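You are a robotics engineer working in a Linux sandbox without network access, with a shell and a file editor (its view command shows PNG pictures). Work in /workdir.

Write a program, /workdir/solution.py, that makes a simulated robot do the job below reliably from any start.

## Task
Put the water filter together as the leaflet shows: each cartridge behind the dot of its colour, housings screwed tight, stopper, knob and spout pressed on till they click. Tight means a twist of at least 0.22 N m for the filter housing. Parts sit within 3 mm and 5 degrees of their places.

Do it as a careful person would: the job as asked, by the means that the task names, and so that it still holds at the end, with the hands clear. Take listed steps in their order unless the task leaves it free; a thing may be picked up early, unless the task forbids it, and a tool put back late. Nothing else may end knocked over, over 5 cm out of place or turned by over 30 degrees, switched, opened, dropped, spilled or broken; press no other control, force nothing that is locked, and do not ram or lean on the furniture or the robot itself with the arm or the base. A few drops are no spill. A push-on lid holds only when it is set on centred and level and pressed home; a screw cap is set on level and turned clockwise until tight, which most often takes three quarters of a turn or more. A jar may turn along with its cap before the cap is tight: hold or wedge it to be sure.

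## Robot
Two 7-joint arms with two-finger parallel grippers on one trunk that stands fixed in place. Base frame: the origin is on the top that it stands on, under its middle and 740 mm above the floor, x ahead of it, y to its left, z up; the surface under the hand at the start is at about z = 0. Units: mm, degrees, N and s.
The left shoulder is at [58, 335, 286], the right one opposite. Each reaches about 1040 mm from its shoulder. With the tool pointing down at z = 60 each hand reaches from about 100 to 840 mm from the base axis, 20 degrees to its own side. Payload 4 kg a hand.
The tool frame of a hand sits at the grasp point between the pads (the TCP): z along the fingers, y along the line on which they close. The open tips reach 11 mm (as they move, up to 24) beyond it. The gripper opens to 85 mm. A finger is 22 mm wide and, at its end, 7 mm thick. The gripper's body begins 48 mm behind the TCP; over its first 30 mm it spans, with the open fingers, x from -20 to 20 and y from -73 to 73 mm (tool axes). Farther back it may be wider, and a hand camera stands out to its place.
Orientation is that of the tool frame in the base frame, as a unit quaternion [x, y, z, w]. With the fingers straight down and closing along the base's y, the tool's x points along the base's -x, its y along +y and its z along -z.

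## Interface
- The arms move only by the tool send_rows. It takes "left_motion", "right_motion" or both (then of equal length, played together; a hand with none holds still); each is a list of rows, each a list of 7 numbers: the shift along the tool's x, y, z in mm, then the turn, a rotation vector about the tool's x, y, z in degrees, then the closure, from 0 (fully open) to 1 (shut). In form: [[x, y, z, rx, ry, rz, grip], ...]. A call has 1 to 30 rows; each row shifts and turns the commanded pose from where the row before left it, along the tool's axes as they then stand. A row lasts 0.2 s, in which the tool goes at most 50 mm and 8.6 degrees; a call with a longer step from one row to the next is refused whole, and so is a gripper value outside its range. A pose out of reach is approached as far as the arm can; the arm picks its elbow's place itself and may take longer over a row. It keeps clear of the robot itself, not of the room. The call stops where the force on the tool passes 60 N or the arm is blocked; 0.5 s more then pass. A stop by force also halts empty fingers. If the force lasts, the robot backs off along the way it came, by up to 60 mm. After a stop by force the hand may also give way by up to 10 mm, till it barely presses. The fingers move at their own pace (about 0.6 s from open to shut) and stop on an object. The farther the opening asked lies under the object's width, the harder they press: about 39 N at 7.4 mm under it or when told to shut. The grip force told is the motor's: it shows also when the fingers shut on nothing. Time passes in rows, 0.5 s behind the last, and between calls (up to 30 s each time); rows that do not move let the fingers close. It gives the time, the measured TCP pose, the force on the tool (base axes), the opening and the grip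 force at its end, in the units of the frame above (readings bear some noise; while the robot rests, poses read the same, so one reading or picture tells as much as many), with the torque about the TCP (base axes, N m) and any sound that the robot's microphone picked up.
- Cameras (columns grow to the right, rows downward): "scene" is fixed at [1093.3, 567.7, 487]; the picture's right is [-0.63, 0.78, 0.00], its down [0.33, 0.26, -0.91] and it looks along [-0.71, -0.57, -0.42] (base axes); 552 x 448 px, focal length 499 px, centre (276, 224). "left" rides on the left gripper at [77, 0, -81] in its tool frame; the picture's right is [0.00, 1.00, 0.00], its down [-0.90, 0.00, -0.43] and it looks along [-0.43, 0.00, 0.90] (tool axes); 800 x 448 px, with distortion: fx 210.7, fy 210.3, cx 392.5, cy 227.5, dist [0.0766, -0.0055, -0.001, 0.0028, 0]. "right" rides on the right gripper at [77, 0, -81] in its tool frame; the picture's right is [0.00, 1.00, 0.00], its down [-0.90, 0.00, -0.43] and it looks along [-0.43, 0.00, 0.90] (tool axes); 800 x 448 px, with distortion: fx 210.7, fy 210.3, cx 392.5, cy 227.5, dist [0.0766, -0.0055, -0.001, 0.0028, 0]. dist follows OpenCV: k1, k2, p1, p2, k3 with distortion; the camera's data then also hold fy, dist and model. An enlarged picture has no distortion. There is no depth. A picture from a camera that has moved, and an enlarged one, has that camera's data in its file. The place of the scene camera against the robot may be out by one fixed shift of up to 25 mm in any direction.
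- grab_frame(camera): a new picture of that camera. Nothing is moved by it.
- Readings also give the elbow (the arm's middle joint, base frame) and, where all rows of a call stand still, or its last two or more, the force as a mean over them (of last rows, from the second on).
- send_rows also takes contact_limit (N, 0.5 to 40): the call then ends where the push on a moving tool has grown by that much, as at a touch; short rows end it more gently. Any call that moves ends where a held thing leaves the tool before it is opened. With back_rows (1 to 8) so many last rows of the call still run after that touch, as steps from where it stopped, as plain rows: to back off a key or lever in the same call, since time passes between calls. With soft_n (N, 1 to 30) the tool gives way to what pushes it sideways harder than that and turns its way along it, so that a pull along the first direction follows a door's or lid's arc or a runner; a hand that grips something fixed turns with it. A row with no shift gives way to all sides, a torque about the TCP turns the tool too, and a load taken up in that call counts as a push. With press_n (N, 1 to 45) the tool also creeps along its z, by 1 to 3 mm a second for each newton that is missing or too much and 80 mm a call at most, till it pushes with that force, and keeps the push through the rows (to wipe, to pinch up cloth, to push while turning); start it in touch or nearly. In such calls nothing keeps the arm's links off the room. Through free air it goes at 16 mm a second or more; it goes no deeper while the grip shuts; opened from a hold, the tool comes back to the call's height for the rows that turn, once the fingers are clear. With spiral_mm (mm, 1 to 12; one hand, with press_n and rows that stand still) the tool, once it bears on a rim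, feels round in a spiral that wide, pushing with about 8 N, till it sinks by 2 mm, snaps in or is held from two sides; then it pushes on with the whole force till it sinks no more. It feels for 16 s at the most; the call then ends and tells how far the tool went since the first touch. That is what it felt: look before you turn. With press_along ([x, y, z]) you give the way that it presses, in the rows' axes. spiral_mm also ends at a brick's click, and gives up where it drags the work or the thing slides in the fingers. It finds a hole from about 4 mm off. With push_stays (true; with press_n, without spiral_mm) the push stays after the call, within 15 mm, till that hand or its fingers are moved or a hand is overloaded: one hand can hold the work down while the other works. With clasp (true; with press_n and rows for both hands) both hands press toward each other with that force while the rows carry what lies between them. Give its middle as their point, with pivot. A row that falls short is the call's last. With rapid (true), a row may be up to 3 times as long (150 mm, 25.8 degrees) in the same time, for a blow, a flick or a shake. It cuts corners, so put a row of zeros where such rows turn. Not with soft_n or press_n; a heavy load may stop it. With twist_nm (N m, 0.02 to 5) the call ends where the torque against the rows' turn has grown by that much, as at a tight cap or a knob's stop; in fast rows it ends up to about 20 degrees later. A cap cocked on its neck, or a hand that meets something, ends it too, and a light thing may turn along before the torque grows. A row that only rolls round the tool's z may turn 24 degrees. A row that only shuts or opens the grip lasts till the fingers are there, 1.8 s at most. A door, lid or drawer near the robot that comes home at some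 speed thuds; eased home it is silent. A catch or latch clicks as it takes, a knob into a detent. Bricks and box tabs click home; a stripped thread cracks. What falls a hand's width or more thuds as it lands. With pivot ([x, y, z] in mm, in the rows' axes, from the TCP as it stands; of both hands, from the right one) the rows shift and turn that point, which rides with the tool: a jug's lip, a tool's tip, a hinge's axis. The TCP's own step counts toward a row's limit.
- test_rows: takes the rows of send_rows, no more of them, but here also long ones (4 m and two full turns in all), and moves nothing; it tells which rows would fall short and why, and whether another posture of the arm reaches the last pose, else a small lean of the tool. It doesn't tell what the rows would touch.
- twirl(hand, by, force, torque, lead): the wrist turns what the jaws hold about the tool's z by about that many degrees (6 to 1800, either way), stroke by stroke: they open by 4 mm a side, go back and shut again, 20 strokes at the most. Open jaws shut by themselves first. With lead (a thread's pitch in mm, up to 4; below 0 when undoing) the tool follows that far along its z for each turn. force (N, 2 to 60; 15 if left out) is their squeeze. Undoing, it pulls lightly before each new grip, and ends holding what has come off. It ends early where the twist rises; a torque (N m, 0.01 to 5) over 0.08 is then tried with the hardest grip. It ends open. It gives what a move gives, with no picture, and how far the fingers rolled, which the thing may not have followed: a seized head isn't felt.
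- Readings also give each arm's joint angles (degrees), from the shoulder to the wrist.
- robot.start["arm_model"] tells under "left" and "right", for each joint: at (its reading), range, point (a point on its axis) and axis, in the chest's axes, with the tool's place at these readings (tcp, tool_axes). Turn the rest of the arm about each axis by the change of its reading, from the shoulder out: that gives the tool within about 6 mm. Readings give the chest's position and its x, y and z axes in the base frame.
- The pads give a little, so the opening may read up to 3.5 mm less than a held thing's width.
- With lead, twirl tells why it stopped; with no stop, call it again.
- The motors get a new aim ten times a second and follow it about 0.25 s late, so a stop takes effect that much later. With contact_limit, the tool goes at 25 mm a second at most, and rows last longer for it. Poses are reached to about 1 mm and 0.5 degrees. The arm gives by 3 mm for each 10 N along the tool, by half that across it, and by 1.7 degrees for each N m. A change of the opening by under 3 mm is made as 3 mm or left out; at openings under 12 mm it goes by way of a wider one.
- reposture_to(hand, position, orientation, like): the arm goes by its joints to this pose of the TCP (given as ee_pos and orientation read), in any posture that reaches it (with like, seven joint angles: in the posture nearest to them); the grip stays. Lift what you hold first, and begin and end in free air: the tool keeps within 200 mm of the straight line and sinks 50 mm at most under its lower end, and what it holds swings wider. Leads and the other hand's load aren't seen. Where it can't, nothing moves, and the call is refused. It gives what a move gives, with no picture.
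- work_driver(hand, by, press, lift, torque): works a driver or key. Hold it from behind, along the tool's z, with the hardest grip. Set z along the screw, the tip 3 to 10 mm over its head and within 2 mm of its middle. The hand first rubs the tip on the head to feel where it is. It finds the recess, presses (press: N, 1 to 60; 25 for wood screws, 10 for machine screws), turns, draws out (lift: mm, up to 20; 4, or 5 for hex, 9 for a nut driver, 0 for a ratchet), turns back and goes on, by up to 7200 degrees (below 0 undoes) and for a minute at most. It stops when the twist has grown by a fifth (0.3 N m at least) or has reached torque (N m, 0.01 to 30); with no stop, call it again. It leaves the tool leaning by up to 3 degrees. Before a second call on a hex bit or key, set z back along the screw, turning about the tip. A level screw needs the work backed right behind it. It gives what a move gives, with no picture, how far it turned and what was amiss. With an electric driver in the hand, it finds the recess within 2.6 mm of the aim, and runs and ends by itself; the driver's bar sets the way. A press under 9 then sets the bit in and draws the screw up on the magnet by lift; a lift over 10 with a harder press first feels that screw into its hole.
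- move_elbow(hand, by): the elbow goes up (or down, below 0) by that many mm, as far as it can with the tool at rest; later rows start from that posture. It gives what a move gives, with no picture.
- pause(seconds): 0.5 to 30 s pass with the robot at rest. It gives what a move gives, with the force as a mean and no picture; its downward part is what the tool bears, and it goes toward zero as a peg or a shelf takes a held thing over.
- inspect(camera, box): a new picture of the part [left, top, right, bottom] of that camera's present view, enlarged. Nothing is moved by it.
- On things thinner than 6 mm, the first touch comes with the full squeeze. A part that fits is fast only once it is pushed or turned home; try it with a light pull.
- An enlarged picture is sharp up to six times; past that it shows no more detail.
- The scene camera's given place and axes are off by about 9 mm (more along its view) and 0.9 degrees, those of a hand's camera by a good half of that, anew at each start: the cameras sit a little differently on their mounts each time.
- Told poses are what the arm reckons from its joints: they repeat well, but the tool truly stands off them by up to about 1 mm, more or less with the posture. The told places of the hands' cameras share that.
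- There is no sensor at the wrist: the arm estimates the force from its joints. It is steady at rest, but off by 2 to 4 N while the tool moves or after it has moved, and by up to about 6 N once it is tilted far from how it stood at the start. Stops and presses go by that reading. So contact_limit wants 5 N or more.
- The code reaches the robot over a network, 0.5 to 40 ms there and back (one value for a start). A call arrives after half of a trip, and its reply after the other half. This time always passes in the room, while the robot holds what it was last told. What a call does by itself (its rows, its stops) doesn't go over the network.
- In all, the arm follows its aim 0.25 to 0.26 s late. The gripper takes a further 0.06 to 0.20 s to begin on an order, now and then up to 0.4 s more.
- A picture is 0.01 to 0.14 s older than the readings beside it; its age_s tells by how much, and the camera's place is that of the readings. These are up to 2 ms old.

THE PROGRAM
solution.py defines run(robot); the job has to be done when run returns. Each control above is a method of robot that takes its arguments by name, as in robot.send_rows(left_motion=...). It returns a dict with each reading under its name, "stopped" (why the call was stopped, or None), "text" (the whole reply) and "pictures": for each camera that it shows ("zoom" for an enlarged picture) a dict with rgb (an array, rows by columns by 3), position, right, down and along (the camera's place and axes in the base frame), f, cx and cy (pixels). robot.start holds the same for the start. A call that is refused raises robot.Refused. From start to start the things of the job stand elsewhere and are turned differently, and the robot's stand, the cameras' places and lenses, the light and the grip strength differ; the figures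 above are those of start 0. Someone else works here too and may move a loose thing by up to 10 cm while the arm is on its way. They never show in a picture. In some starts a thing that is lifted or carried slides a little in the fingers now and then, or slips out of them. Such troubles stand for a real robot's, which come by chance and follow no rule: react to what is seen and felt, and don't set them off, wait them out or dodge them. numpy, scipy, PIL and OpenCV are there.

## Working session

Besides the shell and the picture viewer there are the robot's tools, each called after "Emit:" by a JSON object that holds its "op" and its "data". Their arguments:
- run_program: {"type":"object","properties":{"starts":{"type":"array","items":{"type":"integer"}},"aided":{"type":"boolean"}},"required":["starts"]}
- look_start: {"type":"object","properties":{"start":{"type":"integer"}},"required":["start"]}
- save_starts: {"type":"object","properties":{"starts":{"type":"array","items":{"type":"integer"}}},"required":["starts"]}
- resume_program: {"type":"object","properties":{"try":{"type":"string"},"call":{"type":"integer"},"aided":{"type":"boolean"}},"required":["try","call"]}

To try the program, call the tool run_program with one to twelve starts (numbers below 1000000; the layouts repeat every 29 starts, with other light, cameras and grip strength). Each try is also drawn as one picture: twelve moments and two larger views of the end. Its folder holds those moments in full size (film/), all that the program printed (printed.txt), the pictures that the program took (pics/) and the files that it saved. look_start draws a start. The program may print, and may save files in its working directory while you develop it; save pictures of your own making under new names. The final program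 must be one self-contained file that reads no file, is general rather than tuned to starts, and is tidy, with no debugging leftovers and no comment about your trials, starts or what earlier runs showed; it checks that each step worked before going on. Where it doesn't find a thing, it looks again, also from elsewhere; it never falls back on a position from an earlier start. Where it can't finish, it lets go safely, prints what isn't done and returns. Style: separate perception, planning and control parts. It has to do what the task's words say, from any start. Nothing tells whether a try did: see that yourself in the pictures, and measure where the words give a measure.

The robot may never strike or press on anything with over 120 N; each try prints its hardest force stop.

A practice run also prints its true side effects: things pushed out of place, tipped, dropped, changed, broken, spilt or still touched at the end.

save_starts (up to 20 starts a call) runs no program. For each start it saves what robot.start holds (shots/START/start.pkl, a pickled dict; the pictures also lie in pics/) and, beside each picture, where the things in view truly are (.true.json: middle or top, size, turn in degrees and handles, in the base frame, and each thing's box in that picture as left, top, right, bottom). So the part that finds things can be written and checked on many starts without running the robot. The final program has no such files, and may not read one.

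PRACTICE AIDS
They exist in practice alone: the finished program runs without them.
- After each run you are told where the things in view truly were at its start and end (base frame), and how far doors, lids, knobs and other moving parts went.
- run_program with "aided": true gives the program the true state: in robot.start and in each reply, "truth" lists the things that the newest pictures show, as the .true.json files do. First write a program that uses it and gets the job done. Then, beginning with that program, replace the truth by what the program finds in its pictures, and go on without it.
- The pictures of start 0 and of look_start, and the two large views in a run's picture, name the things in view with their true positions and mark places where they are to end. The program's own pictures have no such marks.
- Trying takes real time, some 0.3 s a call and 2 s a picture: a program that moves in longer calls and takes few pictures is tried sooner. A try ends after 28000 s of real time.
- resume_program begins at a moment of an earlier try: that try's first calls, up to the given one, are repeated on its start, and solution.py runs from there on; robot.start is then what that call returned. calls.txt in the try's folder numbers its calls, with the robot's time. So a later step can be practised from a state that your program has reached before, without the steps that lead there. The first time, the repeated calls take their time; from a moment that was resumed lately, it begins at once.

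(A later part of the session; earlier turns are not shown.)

```bash
cd /workdir && wc -l src/*.py dev/*.py && cat dev/b.sh && cat src/00_head.py src/10_models.py
```

```text
   160 src/00_head.py
    57 src/10_models.py
    67 src/11_kinds.py
   144 src/20_views.py
    98 src/21_base.py
   151 src/22_fit.py
   176 src/23_scene.py
   104 src/30_kin.py
   151 src/31_world.py
   193 src/32_grips.py
   113 src/40_control.py
   171 src/41_looking.py
   236 src/42_handling.py
   159 src/50_job.py
  1980 dev/_sol.py
    92 dev/ex_common.py
    22 dev/ex_tail.py
    57 dev/exlib.py
    52 dev/geo.py
    14 dev/layouts.py
    38 dev/lib.py
    86 dev/log.py
    14 dev/mont.py
    23 dev/plot.py
    17 dev/plot2.py
    12 dev/t1.py
    25 dev/t10.py
    19 dev/t11.py
    19 dev/t12.py
    10 dev/t13.py
    23 dev/t14.py
     9 dev/t15.py
    24 dev/t16.py
    19 dev/t2.py
    23 dev/t3.py
    37 dev/t4.py
    15 dev/t5.py
    13 dev/t6.py
     9 dev/t7.py
    31 dev/t8.py
    24 dev/t9.py
  4687 total
cd /workdir; cat src/[0-9]*.py dev/log.py > solution.py; [ -n "$1" ] && echo "$1" >> solution.py; python3 -c "import ast;ast.parse(open('solution.py').read())"
"""Assembles the water filter: knob and stopper, rings, cartridges, housings, spout.

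The file has four parts: geometry helpers, perception, planning and control;
the job at the end strings them together. Units are mm, degrees and N.
"""
from dataclasses import dataclass, field, replace
from functools import cached_property
from itertools import permutations, product

import cv2
import numpy as np
from scipy.ndimage import gaussian_filter1d, maximum_filter
from scipy.optimize import least_squares
from scipy.sparse.csgraph import dijkstra
from scipy.spatial.transform import Rotation

# ======================================================================
# Geometry helpers
# ======================================================================

EX, EY, EZ = np.eye(3)
HANDS = ("left", "right")


def other_hand(hand):
    return HANDS[1 - HANDS.index(hand)]


def unit(v):
    v = np.asarray(v, float)
    return v / np.maximum(np.linalg.norm(v, axis=-1, keepdims=True), 1e-9)


def turn(axis, degrees):
    """Rotation matrix about an axis."""
    return Rotation.from_rotvec(unit(axis) * degrees, degrees=True).as_matrix()


def rotvec(matrix):
    return Rotation.from_matrix(matrix).as_rotvec(degrees=True)


def from_rotvec(vector):
    return Rotation.from_rotvec(vector, degrees=True).as_matrix()


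def heading(v):
    return np.degrees(np.arctan2(v[1], v[0]))


def angle_between(a, b):
    return np.degrees(np.arccos(np.clip(unit(a) @ unit(b), -1, 1)))


def align(a, b):
    """Smallest rotation that takes direction a to direction b."""
    axis = np.cross(a, b)
    if np.linalg.norm(axis) < 1e-9:
        axis = np.cross(a, EX if abs(unit(a)[0]) < 0.9 else EY)
    return turn(axis, angle_between(a, b))


@dataclass
class Pose:
    p: np.ndarray
    R: np.ndarray = field(default_factory=lambda: np.eye(3))

    def __post_init__(self):
        self.p = np.asarray(self.p, float)

    def __matmul__(self, other):
        return Pose(self.p + self.R @ other.p, self.R @ other.R)

    def inv(self):
        return Pose(-self.R.T @ self.p, self.R.T)

    def apply(self, points):
        return np.asarray(points, float) @ self.R.T + self.p

    def local(self, points):
        return (np.asarray(points, float) - self.p) @ self.R

    def shifted(self, by):
        return Pose(self.p + by, self.R)

    def turned(self, rotation, about):
        """The pose after a rotation about a point, both given in the outer frame."""
        return Pose(about + rotation @ (self.p - about), rotation @ self.R)

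    def raised(self, by):
        return self.shifted(EZ * by)

    def backed(self, by):
        """The pose drawn back along its own z."""
        return self.shifted(-self.z * by)

    def toward(self, other, share):
        return Pose(self.p + share * (other.p - self.p),
                    self.R @ from_rotvec(share * rotvec(self.R.T @ other.R)))

    def gap(self, other):
        """Distance and angle to another pose."""
        return np.linalg.norm(other.p - self.p), np.linalg.norm(rotvec(self.R.T @ other.R))

    @property
    def z(self):
        return self.R[:, 2]


def tool_down(yaw, pitch=0.0, roll=0.0):
    """Tool orientation, fingers down; pitch leans it about the closing line, roll across it."""
    return turn(EZ, yaw) @ np.diag([-1.0, 1.0, -1.0]) @ turn(EX, roll) @ turn(EY, pitch)


def flat_pose(x, y, yaw, z=0.0):
    return Pose([x, y, z], turn(EZ, yaw))


def circle(radius, count):
    angles = np.arange(count) * 2 * np.pi / count
    return radius * np.c_[np.cos(angles), np.sin(angles), np.zeros(count)]


@dataclass
class Solid:
    """A box, or a cylinder along its own z that may be bored through, given by half sizes."""
    pose: Pose
    half: tuple
    round: bool = False
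    bore: float = -np.inf

    def placed(self, pose):
        return replace(self, pose=pose @ self.pose)

    def distance(self, points):
        x, y, z = np.moveaxis(np.abs(self.pose.local(points)), -1, 0)
        if self.round:
            radius = np.hypot(x, y)
            gaps = np.maximum(radius - self.half[0], self.bore - radius), z - self.half[2]
        else:
            gaps = x - self.half[0], y - self.half[1], z - self.half[2]
        return np.sqrt(sum(np.maximum(gap, 0) ** 2 for gap in gaps)) + np.minimum(np.maximum.reduce(gaps), 0)


def rod(a, b, radius, bore=-np.inf):
    a, b = np.asarray(a, float), np.asarray(b, float)
    return Solid(Pose((a + b) / 2, align(EZ, b - a)), (radius, radius, np.linalg.norm(b - a) / 2), True, bore)


def clearance(solids, centres, radii, enough=60.0):
    """Least distance of each set of spheres from the solids, told up to `enough`."""
    least = np.full(centres.shape[:-2], enough)
    flat = centres.reshape(-1, 3)
    low, high = flat.min(0), flat.max(0)
    for solid in solids:
        away = np.linalg.norm(solid.pose.p - solid.pose.p.clip(low, high))
        if away < np.linalg.norm(solid.half) + np.max(radii) + enough:
            least = np.minimum(least, (solid.distance(centres) - radii).min(-1))
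    return least


# ======================================================================
# Shapes of the kit and of the gripper
# ======================================================================

# The filter's base, in its own frame: origin on the table under its middle,
# x toward the spout's end, y toward the wall.
DECK = 30.0
BASE_HALF = np.array([165.0, 65.0])
BOSSES = np.array([[-115.0, 15.0], [-25.0, 15.0], [65.0, 15.0]])
DOTS = BOSSES - [0.0, 58.0]
DRAIN_HOLE = np.array([-70.0, -43.0])
SPOUT_HOLE = np.array([135.0, 28.0])
TAP_STEM = np.array([135.0, -36.0])
MARKS = [(dot, 10.2) for dot in DOTS] + [(DRAIN_HOLE, 9.2), (SPOUT_HOLE, 9.2)]
BOSS_RADIUS, BOSS_TOP, SPIGOT_TOP, STEM_TOP = 21.5, 44.0, 60.0, 41.0
BACK_WALL, SIDE_WALL = 385.0, -630.0

FULL_OPENING = 85.0


def room_solids(base):
    """Table, walls, the robot's mast and the filter's base."""
    solids = [Solid(Pose([0, 0, -500]), (3000, 3000, 500)),
              Solid(base @ Pose([0, BACK_WALL + 500, 0]), (3000, 500, 3000)),
              Solid(base @ Pose([SIDE_WALL - 500, 0, 0]), (500, 3000, 3000)),
              rod([0, 0, 0], [0, 0, 70], 49), Solid(Pose([-22, 0, 80]), (105, 30, 20)),
              rod([0, 0, 90], [-240, 0, 1090], 26),
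              Solid(base.raised(DECK / 2), (*BASE_HALF, DECK / 2)),
              Solid(base.raised(3), (BASE_HALF[0] + 24, 12, 3)),
              rod(base.apply([*TAP_STEM, DECK]), base.apply([*TAP_STEM, STEM_TOP]), 3.5)]
    for boss in BOSSES:
        foot = base.apply([*boss, DECK])
        solids += [rod(foot, base.apply([*boss, BOSS_TOP]), BOSS_RADIUS),
                   rod(foot, base.apply([*boss, SPIGOT_TOP]), 5)]
    return solids


def fingertip(opening):
    """How far the fingertips reach beyond the TCP at an opening."""
    return np.sqrt(57.1 ** 2 - (opening / 2 - 4.9) ** 2) - 32.0


def hand_spheres(opening):
    """The gripper with its camera as rows of x, y, z, radius in the tool frame."""
    tip, y = fingertip(opening), opening / 2
    knuckle = np.array([0, 59, -63 - 24 * opening / FULL_OPENING])
    elbow = np.array([0, y + 21, tip - 52])
    finger = [[x, y + 3.6, tip - z, 3.6] for x in (-7.5, 0, 7.5) for z in (3.6, 10)]
    finger += [[x, y + 5.5, tip - z, 5.5] for x in (-6, 6) for z in (19, 29)]
    finger += [[x, y + 12, tip - 40, 11] for x in (-4, 4)]
    finger += [[*elbow, 13], [*(elbow + knuckle) / 2, 13], [*knuckle, 14], [0, 18, -69, 21]]
    body = [[0, 0, -100, 39], [0, 0, -135, 41], [82, 0, -90, 23], [55, 0, -118, 17],
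            [52, 22, -162, 28], [52, -22, -162, 28], [0, 0, -175, 48]]
    finger = np.array(finger, float)
    return np.vstack([finger, finger * [1, -1, 1, 1], body])
```

```bash
cd /workdir && cat src/11_kinds.py src/20_views.py src/21_base.py
```

```text
@dataclass(eq=False)
class Kind:
    """Shape and colour of a thing in its own frame: origin under its middle, z up as it is mounted."""
    name: str
    colour: str
    solids: list
    rims: list = ()         # circles about z that show as edges: (z, radius)
    reversible: bool = False
    round: bool = True

    @cached_property
    def skin(self):
        """Points all over a thing made of cylinders."""
        return np.vstack([solid.pose.apply(circle(solid.half[0], 4 + int(solid.half[0] / 3.5)) + EZ * z)
                          for solid in self.solids
                          for z in np.linspace(-1, 1, 2 + int(solid.half[2] / 12)) * solid.half[2]])

    @cached_property
    def middle(self):
        return np.average([solid.pose.p for solid in self.solids], 0, [np.prod(solid.half) for solid in self.solids])

    @cached_property
    def hull(self):
        """Points on the thing that span it."""
        square = np.array([[1, 1, 0], [1, -1, 0], [-1, -1, 0], [-1, 1, 0]])
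        return np.vstack([solid.pose.apply(((circle(1, 12) if solid.round else square) + EZ * end) * solid.half)
                          for solid in self.solids for end in (-1, 1)])


def stack(*discs):
    """Cylinders about z from (radius, bottom, top)."""
    return [rod(EZ * bottom, EZ * top, radius) for radius, bottom, top in discs]


def spout_arch():
    bends = np.radians(np.arange(0, 181, 36))
    line = [[0, 0, 38], *np.c_[22.2 * (1 - np.cos(bends)), 0 * bends, 97.8 + 22.2 * np.sin(bends)], [44.4, 0, 85]]
    return [rod(a, b, 4.6) for a, b in zip(line, line[1:])]


KNOB = Kind("knob", "grey", stack((14.5, 0, 19), (12.8, 19, 21)), [(0, 14.5), (18.7, 14.3), (21, 12.1), (0, 3.6)])
STOPPER = Kind("stopper", "red", stack((3.8, 0, 11), (8.9, 11, 27.6), (7.6, 27.6, 29)),
               [(11, 8.9), (27.6, 8.6), (29, 7.2)])
RING = Kind("ring", "red", [rod([0, 0, 0], [0, 0, 4], 28.1, 22.3)],
            [(z, radius) for z in (0.7, 3.3) for radius in (28.0, 22.4)], True)
CARTRIDGES = {colour: Kind(colour + " cartridge", colour, stack((17.8, 0, 88)),
                           [(0, 17.9), (88, 17.9), (0, 7.5), (88, 7.5), (0.6, 5.3), (87.4, 5.3)], True)
              for colour in ("white", "black", "orange")}
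HOUSING = Kind("housing", "blue", stack((28.6, 0, 17), (26.3, 17, 107), (16.4, 107, 123.5)),
               [(0, 28.6), (16.6, 28.6), (0, 22.6), (102, 26.6), (106.2, 26.4), (107.8, 25), (123.8, 15.3)])
SPOUT = Kind("spout", "any", stack((3.8, 0, 11), (16, 11, 16.5), (10.6, 16.5, 38)) + spout_arch(),
             [(11, 16), (16.5, 16), (37, 10.5)], round=False)
BLOCK = Kind("block", "wood", [Solid(Pose([0, 0, 11]), (60, 35, 11))], round=False)
BOARD = Kind("board", "wood", [Solid(Pose([0, 0, 4]), (115, 40, 4))]
             + [Solid(Pose([0, y, 12.5]), (105, 2.5, 4.5)) for y in (-12, 12)], round=False)
LEAFLET = Kind("leaflet", "white", [Solid(Pose([0, 0, 0], turn(EX, -27)) @ Pose([0, 1, 148.5]), (210, 1, 148.5))],
               round=False)
KIT = [LEAFLET, BLOCK, BOARD, *[HOUSING] * 3, *CARTRIDGES.values(), *[RING] * 3, STOPPER, SPOUT, KNOB]

# What holds a part at the start, and at which height.
HOLDERS = {RING: (BOARD, 17.0), STOPPER: (BLOCK, 11.0), SPOUT: (BLOCK, 11.0)}

# Heights of a part's foot on the base: where it may first touch, where it is let go or fastened from, where it ends.
LEVELS = {KNOB: (41.0, 31.0, 30.0), STOPPER: (30.0, 20.0, 19.0), SPOUT: (30.0, 20.0, 19.0), RING: (46.0, 44.6, 30.0),
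          HOUSING: (132.0, 40.0, 34.0), **{kind: (60.0, 44.0, 44.0) for kind in CARTRIDGES.values()}}


# ======================================================================
# Perception: pictures
# ======================================================================

def ramp(values, low, high):
    return np.clip((values - low) / (high - low), 0, 1)


def sample(image, pixels):
    """Interpolated values of a picture at pixels; 0 outside."""
    flat = pixels.reshape(-1, 2)
    padded = np.zeros((-(-len(flat) // 1024), 1024, 2), np.float32)
    padded.reshape(-1, 2)[:len(flat)] = flat
    values = cv2.remap(image, padded, None, cv2.INTER_LINEAR).reshape(-1, *image.shape[2:])
    return values[:len(flat)].reshape(*pixels.shape[:-1], *image.shape[2:])


def colour_match(rgb, colour):
    """How well each pixel of a picture fits a colour's name, from 0 to 1."""
    hue, saturation, value = np.moveaxis(cv2.cvtColor(rgb, cv2.COLOR_RGB2HSV), -1, 0)

    def near(centre, width):
        return ramp(np.abs((hue - centre + 180) % 360 - 180), width + 8, width) * ramp(value, 15, 30)

    plain = ramp(saturation * value / (value + 30), 0.3, 0.18)
    return {"blue": lambda: near(214, 16) * ramp(saturation, 0.12, 0.25),
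            "red": lambda: near(2, 9) * ramp(saturation, 0.2, 0.35),
            "orange": lambda: near(24, 9) * ramp(saturation, 0.5, 0.68),
            "wood": lambda: near(31, 10) * ramp(saturation, 0.2, 0.35),
            "white": lambda: plain * ramp(value, 100, 150),
            "black": lambda: plain * ramp(value, 90, 50),
            "grey": lambda: plain * ramp(value, 200, 160),
            "any": lambda: np.ones_like(value)}[colour]()


@dataclass(eq=False)
class View:
    """A picture with the pose and lens of its camera; `free` is 0 where the fingers cover it."""
    rgb: np.ndarray
    pose: Pose
    focal: np.ndarray
    centre: np.ndarray
    dist: np.ndarray = None
    free: np.ndarray = None
    hand: str = None
    told: Pose = None
    maps: dict = field(default_factory=dict, init=False)

    @property
    def size(self):
        return np.array(self.rgb.shape[1::-1])

    def project(self, points, pose=None):
        """Pixels of points; those behind the camera or far off its axis land far outside."""
        local = (pose or self.pose).local(points)
        depth = np.maximum(local[..., 2], 1e-6)
        x, y = local[..., 0] / depth, local[..., 1] / depth
        if self.dist is not None:
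            k1, k2, p1, p2, k3 = self.dist
            x, y = x.clip(-9, 9), y.clip(-9, 9)
            r2 = np.minimum(x * x + y * y, 6.0)
            k = 1 + r2 * (k1 + r2 * (k2 + r2 * k3))
            x, y = (x * k + 2 * p1 * x * y + p2 * (r2 + 2 * x * x),
                    y * k + 2 * p2 * x * y + p1 * (r2 + 2 * y * y))
        return (np.stack([x, y], -1) * self.focal + self.centre).clip(-9999, 9999)

    def sees(self, points):
        return sample(self.free, self.project(points)) > 0.99

    def pixel_size(self, point):
        """Millimetres per pixel at a point."""
        return max(self.pose.local(point)[2], 20.0) / self.focal[0]

    def plan(self, frame, half, step, image):
        """A picture of this view as seen from straight above a frame's x-y plane; y grows with the rows."""
        x, y = (np.arange(-h, h + step / 2, step) for h in half)
        grid = np.stack([*np.meshgrid(x, y), np.zeros((len(y), len(x)))], -1)
        return cv2.remap(image, self.project(frame.apply(grid)).astype(np.float32), None, cv2.INTER_LINEAR)

    def overhead(self, frame, half=(720, 520), step=2.0):
        """The view as if the camera looked straight down on a frame's x-y plane."""
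        if "overhead" not in self.maps:
            eye = frame.local(self.pose.p)
            rgb, free = (self.plan(frame, half, step, image)[::-1].copy() for image in (self.rgb, self.free))
            centre = (np.array(half) + eye[:2] * [1, -1]) / step
            rows, columns = np.indices(free.shape)
            steep = np.hypot(columns - centre[0], rows - centre[1]) < 1.9 * eye[2] / step
            free = cv2.erode(((free > 0.99) & steep).astype(np.float32), np.ones((5, 5)), borderValue=0)
            self.maps["overhead"] = View(rgb, Pose(self.pose.p, frame.R * [1, -1, -1]),
                                         np.full(2, eye[2] / step), centre, free=free)
        return self.maps["overhead"]

    def reduced(self, times):
        """The view at half its size, that many times over."""
        if times <= 0:
            return self
        if "half" not in self.maps:
            rgb, free = (cv2.resize(image[:image.shape[0] // 2 * 2, :image.shape[1] // 2 * 2], None, fx=0.5, fy=0.5,
                                    interpolation=cv2.INTER_AREA) for image in (self.rgb, self.free))
            self.maps["half"] = replace(self, rgb=rgb, free=free, focal=self.focal / 2, centre=self.centre / 2 - 0.25)
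        return self.maps["half"].reduced(times - 1)

    def colour(self, name):
        if name not in self.maps:
            self.maps[name] = colour_match(cv2.GaussianBlur(self.rgb, (0, 0), 0.7), name) * self.free
        return self.maps[name]

    def edges(self, blur):
        """Edges of any contrast as unit vectors at twice their normal's angle, and `free`, as three layers."""
        if blur not in self.maps:
            image = cv2.GaussianBlur(np.sqrt(self.rgb + 8), (0, 0), 0.7)
            gx, gy = (cv2.Scharr(image, -1, *order) / 32 for order in ((1, 0), (0, 1)))
            xx, yy, xy = (gx * gx).sum(2), (gy * gy).sum(2), (gx * gy).sum(2)
            floor = np.clip(6 * np.median((xx + yy)[self.free > 0]), 0.006, 0.06) if self.free.any() else 1.0
            scale = self.free / (cv2.GaussianBlur(xx + yy, (0, 0), 2) + floor)
            layers = cv2.GaussianBlur(np.dstack([xx - yy, 2 * xy]) * scale[..., None], (0, 0), blur)
            layers *= 0.5 * np.hypot(blur, 0.9)
            layers /= np.maximum(np.linalg.norm(layers, axis=2, keepdims=True) / 1.2, 1)
            self.maps[blur] = np.dstack([layers, self.free]).astype(np.float32)
        return self.maps[blur]


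def hand_view(picture, hand, tool, opening, offset, gains):
    """View from a hand's camera, given its offset from the told place and its colour gains."""
    axes = np.c_[picture["right"], picture["down"], picture["along"]]
    told = Pose(picture["position"], Rotation.from_matrix(axes).as_matrix())
    view = View((picture["rgb"] * gains).astype(np.float32), told @ offset,
                np.array([picture["f"], picture.get("fy", picture["f"])]), np.array([picture["cx"], picture["cy"]]),
                picture.get("dist"), hand=hand, told=told)
    tip, y = fingertip(opening), opening / 2
    limbs = [[(x, b, z) for x in (-12, 12) for b, z in
              ((y - 0.5, tip + 1), (y + 9, tip + 1), (y - 0.5, tip - 40), (y + 17, tip - 30))],
             [(x, b, z) for x in (-20, 20) for b, z in
              ((y - 1, tip - 38), (y + 17, tip - 28), (y + 36, tip - 48), (76, -60), (8, -65))],
             [(x, b, z) for x in (-22, 22) for b in (-35, 35) for z in (-46, -62)]]
    mask = np.pad(np.ones(view.size[::-1] - 4, np.uint8), 2)
    for limb in limbs:
        for side in (1, -1):
            pixels = view.project(tool.apply(np.array(limb) * [1, side, 1]))
            cv2.fillConvexPoly(mask, cv2.convexHull(pixels.astype(np.int32)), 0)
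    view.free = mask.astype(np.float32)
    return view


# ======================================================================
# Perception: the filter's base and the cameras' true places
# ======================================================================

def base_template(step):
    """The base from above in grey: white deck, dark surround, bosses and marks."""
    x, y = np.meshgrid(np.arange(-184, 184.1, step), np.arange(-84, 84.1, step))
    image = np.where((abs(x) < BASE_HALF[0]) & (abs(y) < BASE_HALF[1]), 220.0, 70.0)
    for (cx, cy), radius in [(boss, 23) for boss in BOSSES] + MARKS:
        image[np.hypot(x - cx, y - cy) < radius] = 120 if radius != MARKS[0][1] else 140
    return cv2.GaussianBlur(image.astype(np.float32), (0, 0), 0.7)


def match_base(view, around, reach, yaws, step):
    """Best match of the base near a pose, as (score, pose)."""
    template, grey = base_template(step), view.rgb.min(2)
    half = np.array([184, 84]) + reach
    best = (-1.0, None)
    for yaw in yaws:
        frame = around @ flat_pose(0, 0, yaw)
        scores = cv2.matchTemplate(view.plan(frame.raised(DECK), half, step, grey), template,
                                   cv2.TM_CCOEFF_NORMED)
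        _, score, _, place = cv2.minMaxLoc(scores)
        if score > best[0]:
            best = (score, frame @ flat_pose(*(np.array(place) * step - reach), 0))
    return best


def find_base(views):
    """Rough pose of the base from wide views, or None."""
    score, pose = max((match_base(view, flat_pose(420, 0, 0), 320, range(0, 360, 5), 4) for view in views),
                      key=lambda match: match[0])
    return pose if score > 0.7 else None


def measure_mark(view, centre, radius):
    """Pixel of the middle of a round mark on the deck, or None."""
    spokes, grey = circle(1, 60), view.rgb[..., 1:].sum(2)
    for reach in (4.5, 2.5, 1.5):
        radii = radius + np.arange(-reach, reach, 0.1)
        points = centre + spokes[:, None] * radii[:, None]
        if not view.sees(points).all():
            return None
        rise = gaussian_filter1d(sample(grey, view.project(points)), 3, axis=1, order=1, mode="nearest")
        rim = spokes[:, :2] * radii[rise.argmax(1), None]
        fit = least_squares(lambda c: np.linalg.norm(rim - c[:2], axis=1) - c[2], [0, 0, radius],
                            loss="cauchy", f_scale=0.25)
        centre = centre + [*fit.x[:2], 0]
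    if np.median(abs(fit.fun)) > 0.25 or abs(fit.x[2] - radius) > 0.8:
        return None
    return view.project(centre)


def sight_marks(view, base, search):
    """Sightings (view, mark on the deck, pixel) of the base's round marks."""
    score, seen = match_base(view, base, 24, np.arange(-4, 4.1, 1), 2) if search else (1, base)
    if score < 0.6:
        return []
    marks = [(np.array([*mark, DECK + 0.3]), radius) for mark, radius in MARKS]
    found = [(view, mark, measure_mark(view, seen.apply(mark), radius)) for mark, radius in marks]
    return [sighting for sighting in found if sighting[2] is not None]


def adjust(sightings, base):
    """Pose of the base and each camera's offset from its told place that fit the sightings."""
    def unpack(x):
        offsets = {hand: Pose(v[:3], from_rotvec(v[3:])) for hand, v in zip(HANDS, x[4:].reshape(2, 6))}
        return flat_pose(*x[:4]), offsets

    def misfit(x):
        pose, offsets = unpack(x)
        errors = [(view.project(pose.apply(mark), view.told @ offsets[view.hand]) - pixel)
                  * view.pixel_size(pose.apply(mark)) / 0.3 for view, mark, pixel in sightings]
        return np.concatenate([*errors, [x[3] / 0.3], x[4:] / np.tile([5, 5, 8, 0.7, 0.7, 0.7], 2)])

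    fit = least_squares(misfit, np.r_[base.p[:2], heading(base.R[:, 0]), np.zeros(13)], loss="soft_l1")
    return unpack(fit.x)



def colours_at(views, points):
    """The colours that the views show at points, as rows."""
    return np.vstack([sample(view.rgb, view.project(points))[view.sees(points)] for view in views])


def white_balance(views, base):
    """Colour gains that make the deck neutral."""
    deck = np.array([[x, y, DECK] for x in range(-150, 151, 10) for y in (-59, -22, 52, 58)])
    colours = colours_at(views, base.apply(deck)) + 1
    return 1 / np.median(colours / colours.mean(1, keepdims=True), 0)


def read_dots(views, base):
    """The colour of the dot before each boss."""
    tones = np.array([np.median(colours_at(views, base.apply(circle(4, 8) + [*dot, DECK])), 0) for dot in DOTS])
    paints = {"white": [1, 1, 1], "black": [0.15, 0.15, 0.15], "orange": [1, 0.55, 0.15]}
    return min(permutations(paints), key=lambda names: np.abs(tones / tones.max() - [paints[n] for n in names]).sum())
```

```bash
cd /workdir && cat src/22_fit.py src/23_scene.py
```

```text
# ======================================================================
# Perception: finding things by their outlines
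# ======================================================================

def unhidden(points, eye, solids):
    """Which points can be seen from the eye past the solids."""
    ahead = points[:, None] + unit(eye - points)[:, None] * np.array(
        [0.7, 1.5, 3, 5, 8, 12, 17, 24, 33, 45, 60, 80, 105, 135, 170])[:, None]
    return clearance(solids, ahead, 0.0, enough=0.0) > -0.9


def outline(kind, pose, eye, count):
    """About `count` points and tangents, in the thing's own frame, of the edges seen from the eye."""
    eye, lines = pose.local(eye), []
    for solid in kind.solids:
        if solid.round:
            toward = solid.pose.local(eye) * [1, 1, 0]
            share = solid.half[0] / max(np.linalg.norm(toward), 1e-6)
            if share < 1 and solid.half[2] > 2.5:
                for side in (1, -1):
                    foot = solid.half[0] * (share * unit(toward)
                                            + side * np.sqrt(1 - share ** 2) * np.cross(EZ, unit(toward)))
                    lines.append(solid.pose.apply([foot - EZ * solid.half[2], foot + EZ * solid.half[2]]))
        else:
            lines += [solid.pose.apply(np.roll([[-1, a, b], [1, a, b]], axis, 1) * solid.half)
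                      for axis in range(3) for a in (-1, 1) for b in (-1, 1)]
    length = sum(np.linalg.norm(b - a) for a, b in lines) + sum(2 * np.pi * radius for _, radius in kind.rims)
    spacing, points, tangents = 0.7 * length / count, [], []
    for a, b in lines:
        n = int(round(np.linalg.norm(b - a) / spacing))
        points.append(a + (np.arange(n)[:, None] + 0.5) / max(n, 1) * (b - a))
        tangents.append(np.tile(unit(b - a), (n, 1)))
    for z, radius in kind.rims:
        spokes = circle(1, max(6, int(2 * np.pi * radius / spacing)))
        points.append(radius * spokes + EZ * z)
        tangents.append(np.cross(EZ, spokes))
    points, tangents = np.vstack(points), np.vstack(tangents)
    slant = np.linalg.norm(np.cross(tangents, unit(eye - points)), axis=1)
    keep = unhidden(points, eye, kind.solids) & (slant > 0.25)
    return points[keep], tangents[keep]


def edge_codes(view, pose, points, tangents):
    """What View.edges holds where an edge runs along each tangent."""
    along = unit(view.project(pose.apply(points + tangents)) - view.project(pose.apply(points)))
    return np.c_[along[:, 1] ** 2 - along[:, 0] ** 2, -2 * along[:, 0] * along[:, 1]].astype(np.float32)


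def filling(kind):
    """Points within a thing, where a picture shows its colour."""
    if kind is RING:
        return circle(25.2, 12) + EZ * 2
    hull = kind.hull
    return kind.middle + 0.72 * (hull[::max(1, len(hull) // 12) | 1] - kind.middle)


def scan(kind, overheads, pose, frame, shifts):
    """Scores of a thing shifted over a grid along the frame's x and y."""
    def gather(view, image, points):
        pixels, scale = view.project(points), view.focal[0] / view.pose.local(points)[:, 2:].clip(30)
        columns = np.rint(pixels[:, :1] + scale * shifts).astype(int).clip(0, view.size[0] - 1)
        rows = np.rint(pixels[:, 1:] - scale * shifts).astype(int).clip(0, view.size[1] - 1)
        return image.reshape(-1, *image.shape[2:]).take(columns[:, :, None] + view.size[0] * rows[:, None], 0)

    inner = pose.apply(filling(kind))
    shown = [gather(view, view.free, inner).mean(0) for view in overheads]
    best = np.argsort([-seen.mean() * unit(view.pose.p - pose.p)[2] for view, seen in zip(overheads, shown)])[:4]
    views = [overheads[i] for i in best if shown[i].max() > 0.5]
    colour = sum(gather(view, view.colour(kind.colour), inner).mean(0) for view in views)
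    colour = colour / (sum(shown[i] for i in best) + 0.1)
    if colour.max() < 0.3:
        return 0 * colour
    total, seen = 0, 0.4
    for view in views:
        points, tangents = outline(kind, pose, view.pose.p, 70)
        found = gather(view, view.edges(1.2), pose.apply(points))
        total = total + np.einsum("nxyc,nc->xy", found[..., :2], edge_codes(view, pose, points, tangents)) / len(points)
        seen = seen + found[..., 2].mean(0)
    return total / seen * colour


def search(kind, views, frame, area, rests, count):
    """Likely poses of a thing, best first, among the rests moved about an area (low and high corner) of the frame."""
    step, reach = (12.0, 120.0) if kind is LEAFLET else (3.0, 60.0)
    shifts, found = np.arange(-reach, reach + 1, step / (2 if kind is LEAFLET else 1)), []
    overheads = [view.overhead(frame) for view in views]
    low, high = np.array(area, float)
    tiles = [low[i] + (np.arange(n) + 0.5) * (high - low)[i] / n
             for i, n in enumerate(np.ceil((high - low) / (2 * reach)).astype(int))]
    for x in tiles[0]:
        for y in tiles[1]:
            poses = [frame @ Pose([x, y, 0]) @ rest for rest in rests]
            scores = np.array([scan(kind, overheads, pose, frame, shifts) for pose in poses])
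            best = scores.max(0)
            for i, j in np.argwhere((best == maximum_filter(best, 7)) & (best > 0.1)):
                found.append((best[i, j], poses[scores[:, i, j].argmax()].shifted(frame.R @ [shifts[i], shifts[j], 0])))
    return sorted(found, key=lambda match: -match[0])[:count]


def fit(kind, views, prior, spread, axes, hiders=(), start=None, coarse=2.0, fine=0.0):
    """Pose that lays a thing's outline on the edges in the views, and the share of it that lies on one.

    `spread` tells by how many mm and degrees, along and about the given axes, the thing may be off
    `prior`. The search draws poses at random and narrows in on the best, in ever finer pictures.
    """
    chance, middle = np.random.default_rng(0), prior.apply(kind.middle)
    spread, mean, scatter = np.array(spread, float), np.zeros(6), np.eye(6)
    if start is not None:
        mean = np.r_[start.apply(kind.middle) - middle, rotvec(start.R @ prior.R.T)].reshape(2, 3) @ axes
        mean = mean.ravel() / np.maximum(spread, 1e-6)

    def poses(draws):
        moves = (draws * spread).reshape(-1, 2, 3) @ axes.T
        turns = from_rotvec(moves[:, 1])
        return middle + moves[:, 0] + turns @ (prior.p - middle), turns @ prior.R

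    def prepare(pose, size, blur):
        prepared = []
        for view in views:
            view = view.reduced(int(round(np.log2(max(size, 1e-3) / view.pixel_size(middle)))))
            points, tangents = outline(kind, pose, view.pose.p, 160)
            keep = unhidden(pose.apply(points), view.pose.p, hiders) & view.sees(pose.apply(points))
            if keep.sum() > 12:
                prepared.append((view, view.edges(blur), points[keep], edge_codes(view, pose, points, tangents)[keep]))
        return prepared

    def match(prepared, p, R):
        return np.hstack([(sample(edges, view.project(p[:, None] + points @ R.transpose(0, 2, 1)))[..., :2]
                           * codes).sum(-1) for view, edges, points, codes in prepared])

    pose = start or prior
    for size, blur in [(coarse, 1.2), (coarse / 2, 1.2), (max(fine, coarse / 4), 0.8)] + [(fine, 0.8)] * (fine > 0):
        prepared = prepare(pose, size, blur)
        if not prepared:
            return prior, 0.0
        for _ in range(5):
            draws = chance.multivariate_normal(mean, scatter, 300)
            scores = match(prepared, *poses(draws)).mean(1) - 0.02 * np.log1p(draws ** 2).sum(1)
            elite = draws[np.argsort(-scores)[:30]]
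            scatter = 0.3 * scatter + 0.7 * (elite - mean).T @ (elite - mean) / len(elite)
            mean = elite.mean(0)
        pose = Pose(*(value[0] for value in poses(mean[None])))
    return pose, float(ramp(match(prepared, pose.p[None], pose.R[None]), 0.1, 0.6).mean())


def colour_share(kind, views, pose):
    inner = pose.apply(filling(kind))
    shown = sum(view.sees(inner).sum() for view in views)
    return sum(sample(view.colour(kind.colour), view.project(inner)).sum() for view in views) / (shown + 1e-3)


# ======================================================================
# Perception: the things on the table
# ======================================================================

# Areas are given by their low and high corner in the base's frame.
TABLE_AREA = np.array([[-600, -360], [600, 240]])
LEAFLET_AREA = np.array([[-100, 40], [200, 260]])
BASE_AREA = np.array([[-179, -59], [179, 59]])

# Matches in wide pictures that leave no doubt, and that are worth a closer look; a match in a close picture.
SURE, LIKELY, PRESENT = 0.5, 0.33, 0.28


@dataclass(eq=False)
class Thing:
    """One thing of the kit; its pose is None while it is not known."""
    kind: Kind
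    pose: Pose = None
    quality: float = 0.0
    mounted: bool = False

    @property
    def solids(self):
        return [solid.placed(self.pose) for solid in self.kind.solids]

    @property
    def middle(self):
        return self.pose.apply(self.kind.middle)

    def overlaps(self, solids):
        """Whether the thing's core lies in one of the solids."""
        core = filling(self.kind) if self.kind is RING else np.vstack([filling(self.kind), self.kind.middle])
        return (clearance(solids, self.pose.apply(core)[:, None], 0.0) < -1).mean() > 0.2


def resting(kind, R, level=0.0):
    """Pose of a thing turned by R that rests on a level, its middle over the origin."""
    return Pose([*-(R @ kind.middle)[:2], level - (kind.hull @ R[2]).min()], R)


def standing(kind, level=0.0):
    yaws = {LEAFLET: range(-18, 19, 3), BLOCK: range(0, 180, 6), BOARD: range(0, 180, 4), SPOUT: range(0, 360, 15)}
    return [resting(kind, turn(EZ, yaw), level) for yaw in yaws.get(kind, [0])]


def fallen(kind, level=0.0):
    """The ways in which a thing may lie."""
    if kind is RING:
        return []
    if kind is SPOUT:
        return [resting(kind, turn(EZ, yaw) @ turn(EY, 90 + slope) @ turn(EZ, side * roll), level)
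                for yaw in range(0, 360, 12) for slope, roll in ((6, 90), (8, 116), (-6, 90)) for side in (1, -1)]
    slope = {HOUSING: 1.2, STOPPER: 0.0}.get(kind, 0.0)
    rests = [resting(kind, turn(EZ, yaw) @ turn(EY, 90 + slope), level)
             for yaw in range(0, 180 if kind.reversible else 360, 15)]
    return rests + [resting(kind, turn(EX, 180), level)] * (not kind.reversible)


def freedom(kind, pose, sideways):
    """Spread and axes for `fit` of a thing that rests on something, known to `sideways` mm."""
    if abs(pose.z[2]) > 0.998 or kind is LEAFLET:
        return [sideways, sideways, 0.7, 0.3, 0.3, 0 if kind.round else 1.5 * sideways], np.eye(3)
    level = unit(np.cross(EZ, pose.z))
    return ([sideways, sideways, 0.6 * sideways, sideways, 0 if kind.round else 3 * sideways, 1.5 * sideways],
            np.c_[level, pose.z, np.cross(level, pose.z)] if abs(pose.z[2]) < 0.5 else np.eye(3))


def best_views(views, point):
    """The few views that show a point largest and most from above."""
    return sorted(views, key=lambda view: view.pixel_size(point) / unit(view.pose.p - point)[2] ** 2
                  + 99 * (not view.sees(point[None])[0]))[:4]


def rate(kind, views, pose, solids):
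    """The thing that fits wide views best near a pose."""
    views = best_views(views, pose.apply(kind.middle))
    pose, quality = fit(kind, views, pose, *freedom(kind, pose, 3.0), solids, coarse=4.0)
    return Thing(kind, pose, quality * colour_share(kind, views, pose))


def distinct(things, solids):
    """The things, best first, without those that take up the room of a solid or of a better one."""
    kept = []
    for thing in sorted(things, key=lambda thing: -thing.quality):
        if not thing.overlaps(solids + [solid for other in kept for solid in other.solids]):
            kept.append(thing)
    return kept


class Scene:
    """What is known of the table: the base's pose, the things about it and the pictures they were found in."""

    def __init__(self, base):
        self.base, self.things, self.views = base, [Thing(kind) for kind in KIT], []

    def of_kind(self, kind):
        return [thing for thing in self.things if thing.kind is kind]

    def solids(self, without=None):
        return room_solids(self.base) + self.thing_solids(without)

    def thing_solids(self, without=None):
        return [solid for thing in self.things if thing.pose and thing is not without for solid in thing.solids]

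    def around(self, point, reach):
        return self.base.local(point)[:2] + np.array([[-reach], [reach]])

    def haunts(self, kind, area):
        """Where and how a kind of thing may rest in an area, likeliest first, as (area, rests)."""
        def within(patch):
            return (patch[0] < area[1]).all() and (area[0] < patch[1]).all()

        if kind not in LEVELS:
            yield LEAFLET_AREA if kind is LEAFLET else area, standing(kind)
            return
        holder, level = HOLDERS.get(kind, (None, 0.0))
        for thing in self.of_kind(holder):
            if thing.pose and within(self.around(thing.middle, 119)):
                yield self.around(thing.middle, 119), standing(kind, level)
        yield area, standing(kind)
        yield area, fallen(kind)
        if within(BASE_AREA):
            yield BASE_AREA, standing(kind, LEVELS[kind][1]) + standing(kind, DECK) + fallen(kind, DECK)
        for thing in self.of_kind(BOARD) + self.of_kind(BLOCK):
            if thing.pose and within(self.around(thing.middle, 119)):
                top = thing.kind.hull[:, 2].max()
                yield self.around(thing.middle, 119), standing(kind, top) + fallen(kind, top)

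    def find(self, kind, views, area, least=LIKELY):
        """Searches an area for the missing things of a kind; tells whether all are found."""
        missing, solids, found = [thing for thing in self.of_kind(kind) if not thing.pose], self.solids(), []
        for patch, rests in self.haunts(kind, area):
            if sum(match.quality > SURE for match in found) >= len(missing):
                break
            poses = [pose for _, pose in (search(kind, views, self.base, patch, rests, 40) if rests else [])
                     if not Thing(kind, pose).overlaps(solids)][:3 + 2 * len(missing)]
            found = distinct(found + [rate(kind, views, pose, solids) for pose in poses], solids)
        for thing, match in zip(missing, found):
            if match.quality > least:
                thing.pose, thing.quality = match.pose, match.quality
        return all(thing.pose for thing in missing)

    def survey(self, views):
        """Searches the table for whatever is missing; the spout, which is slow to match, first by its block."""
        self.views = views
        for kind in dict.fromkeys(KIT):
            block = self.of_kind(BLOCK)[0]
            if not (kind is SPOUT and block.pose and self.find(kind, views, self.around(block.middle, 119))):
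                self.find(kind, views, TABLE_AREA)

    def in_sight(self, view, thing):
        """Whether a view would show most of a thing, large enough to tell it."""
        points = thing.pose.apply(outline(thing.kind, thing.pose, view.pose.p, 60)[0])
        shown = view.sees(points) & unhidden(points, view.pose.p, self.thing_solids(thing))
        return shown.mean() > 0.75 and view.pixel_size(thing.middle) < 1.9

    def review(self, views, without=None):
        """Follows loose things that the views show to have moved; tells whether any has."""
        moved = False
        for thing in self.things:
            if thing is without or thing.mounted or not thing.pose or thing.kind is LEAFLET:
                continue
            showing = [view for view in views if self.in_sight(view, thing)]
            if showing and rate(thing.kind, showing, thing.pose, self.solids(thing)).quality < 0.4 * LIKELY:
                before, thing.pose = thing.pose, None
                self.find(thing.kind, views, self.around(before.p, 119), SURE)
                thing.pose = thing.pose or before
                moved |= thing.pose.gap(before)[0] > 5
        return moved

    def is_bare(self, point, radius):
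        """Whether the survey showed nothing but plain table, or a thing that is gone now, about a point."""
        patch = point + np.vstack([circle(radius * share, 24) for share in (0.3, 0.65, 1.0)])
        blue = [sample(view.colour("blue"), view.project(patch)).mean() for view in self.views if view.sees(patch).all()]
        return bool(blue) and min(blue) < 0.03
```

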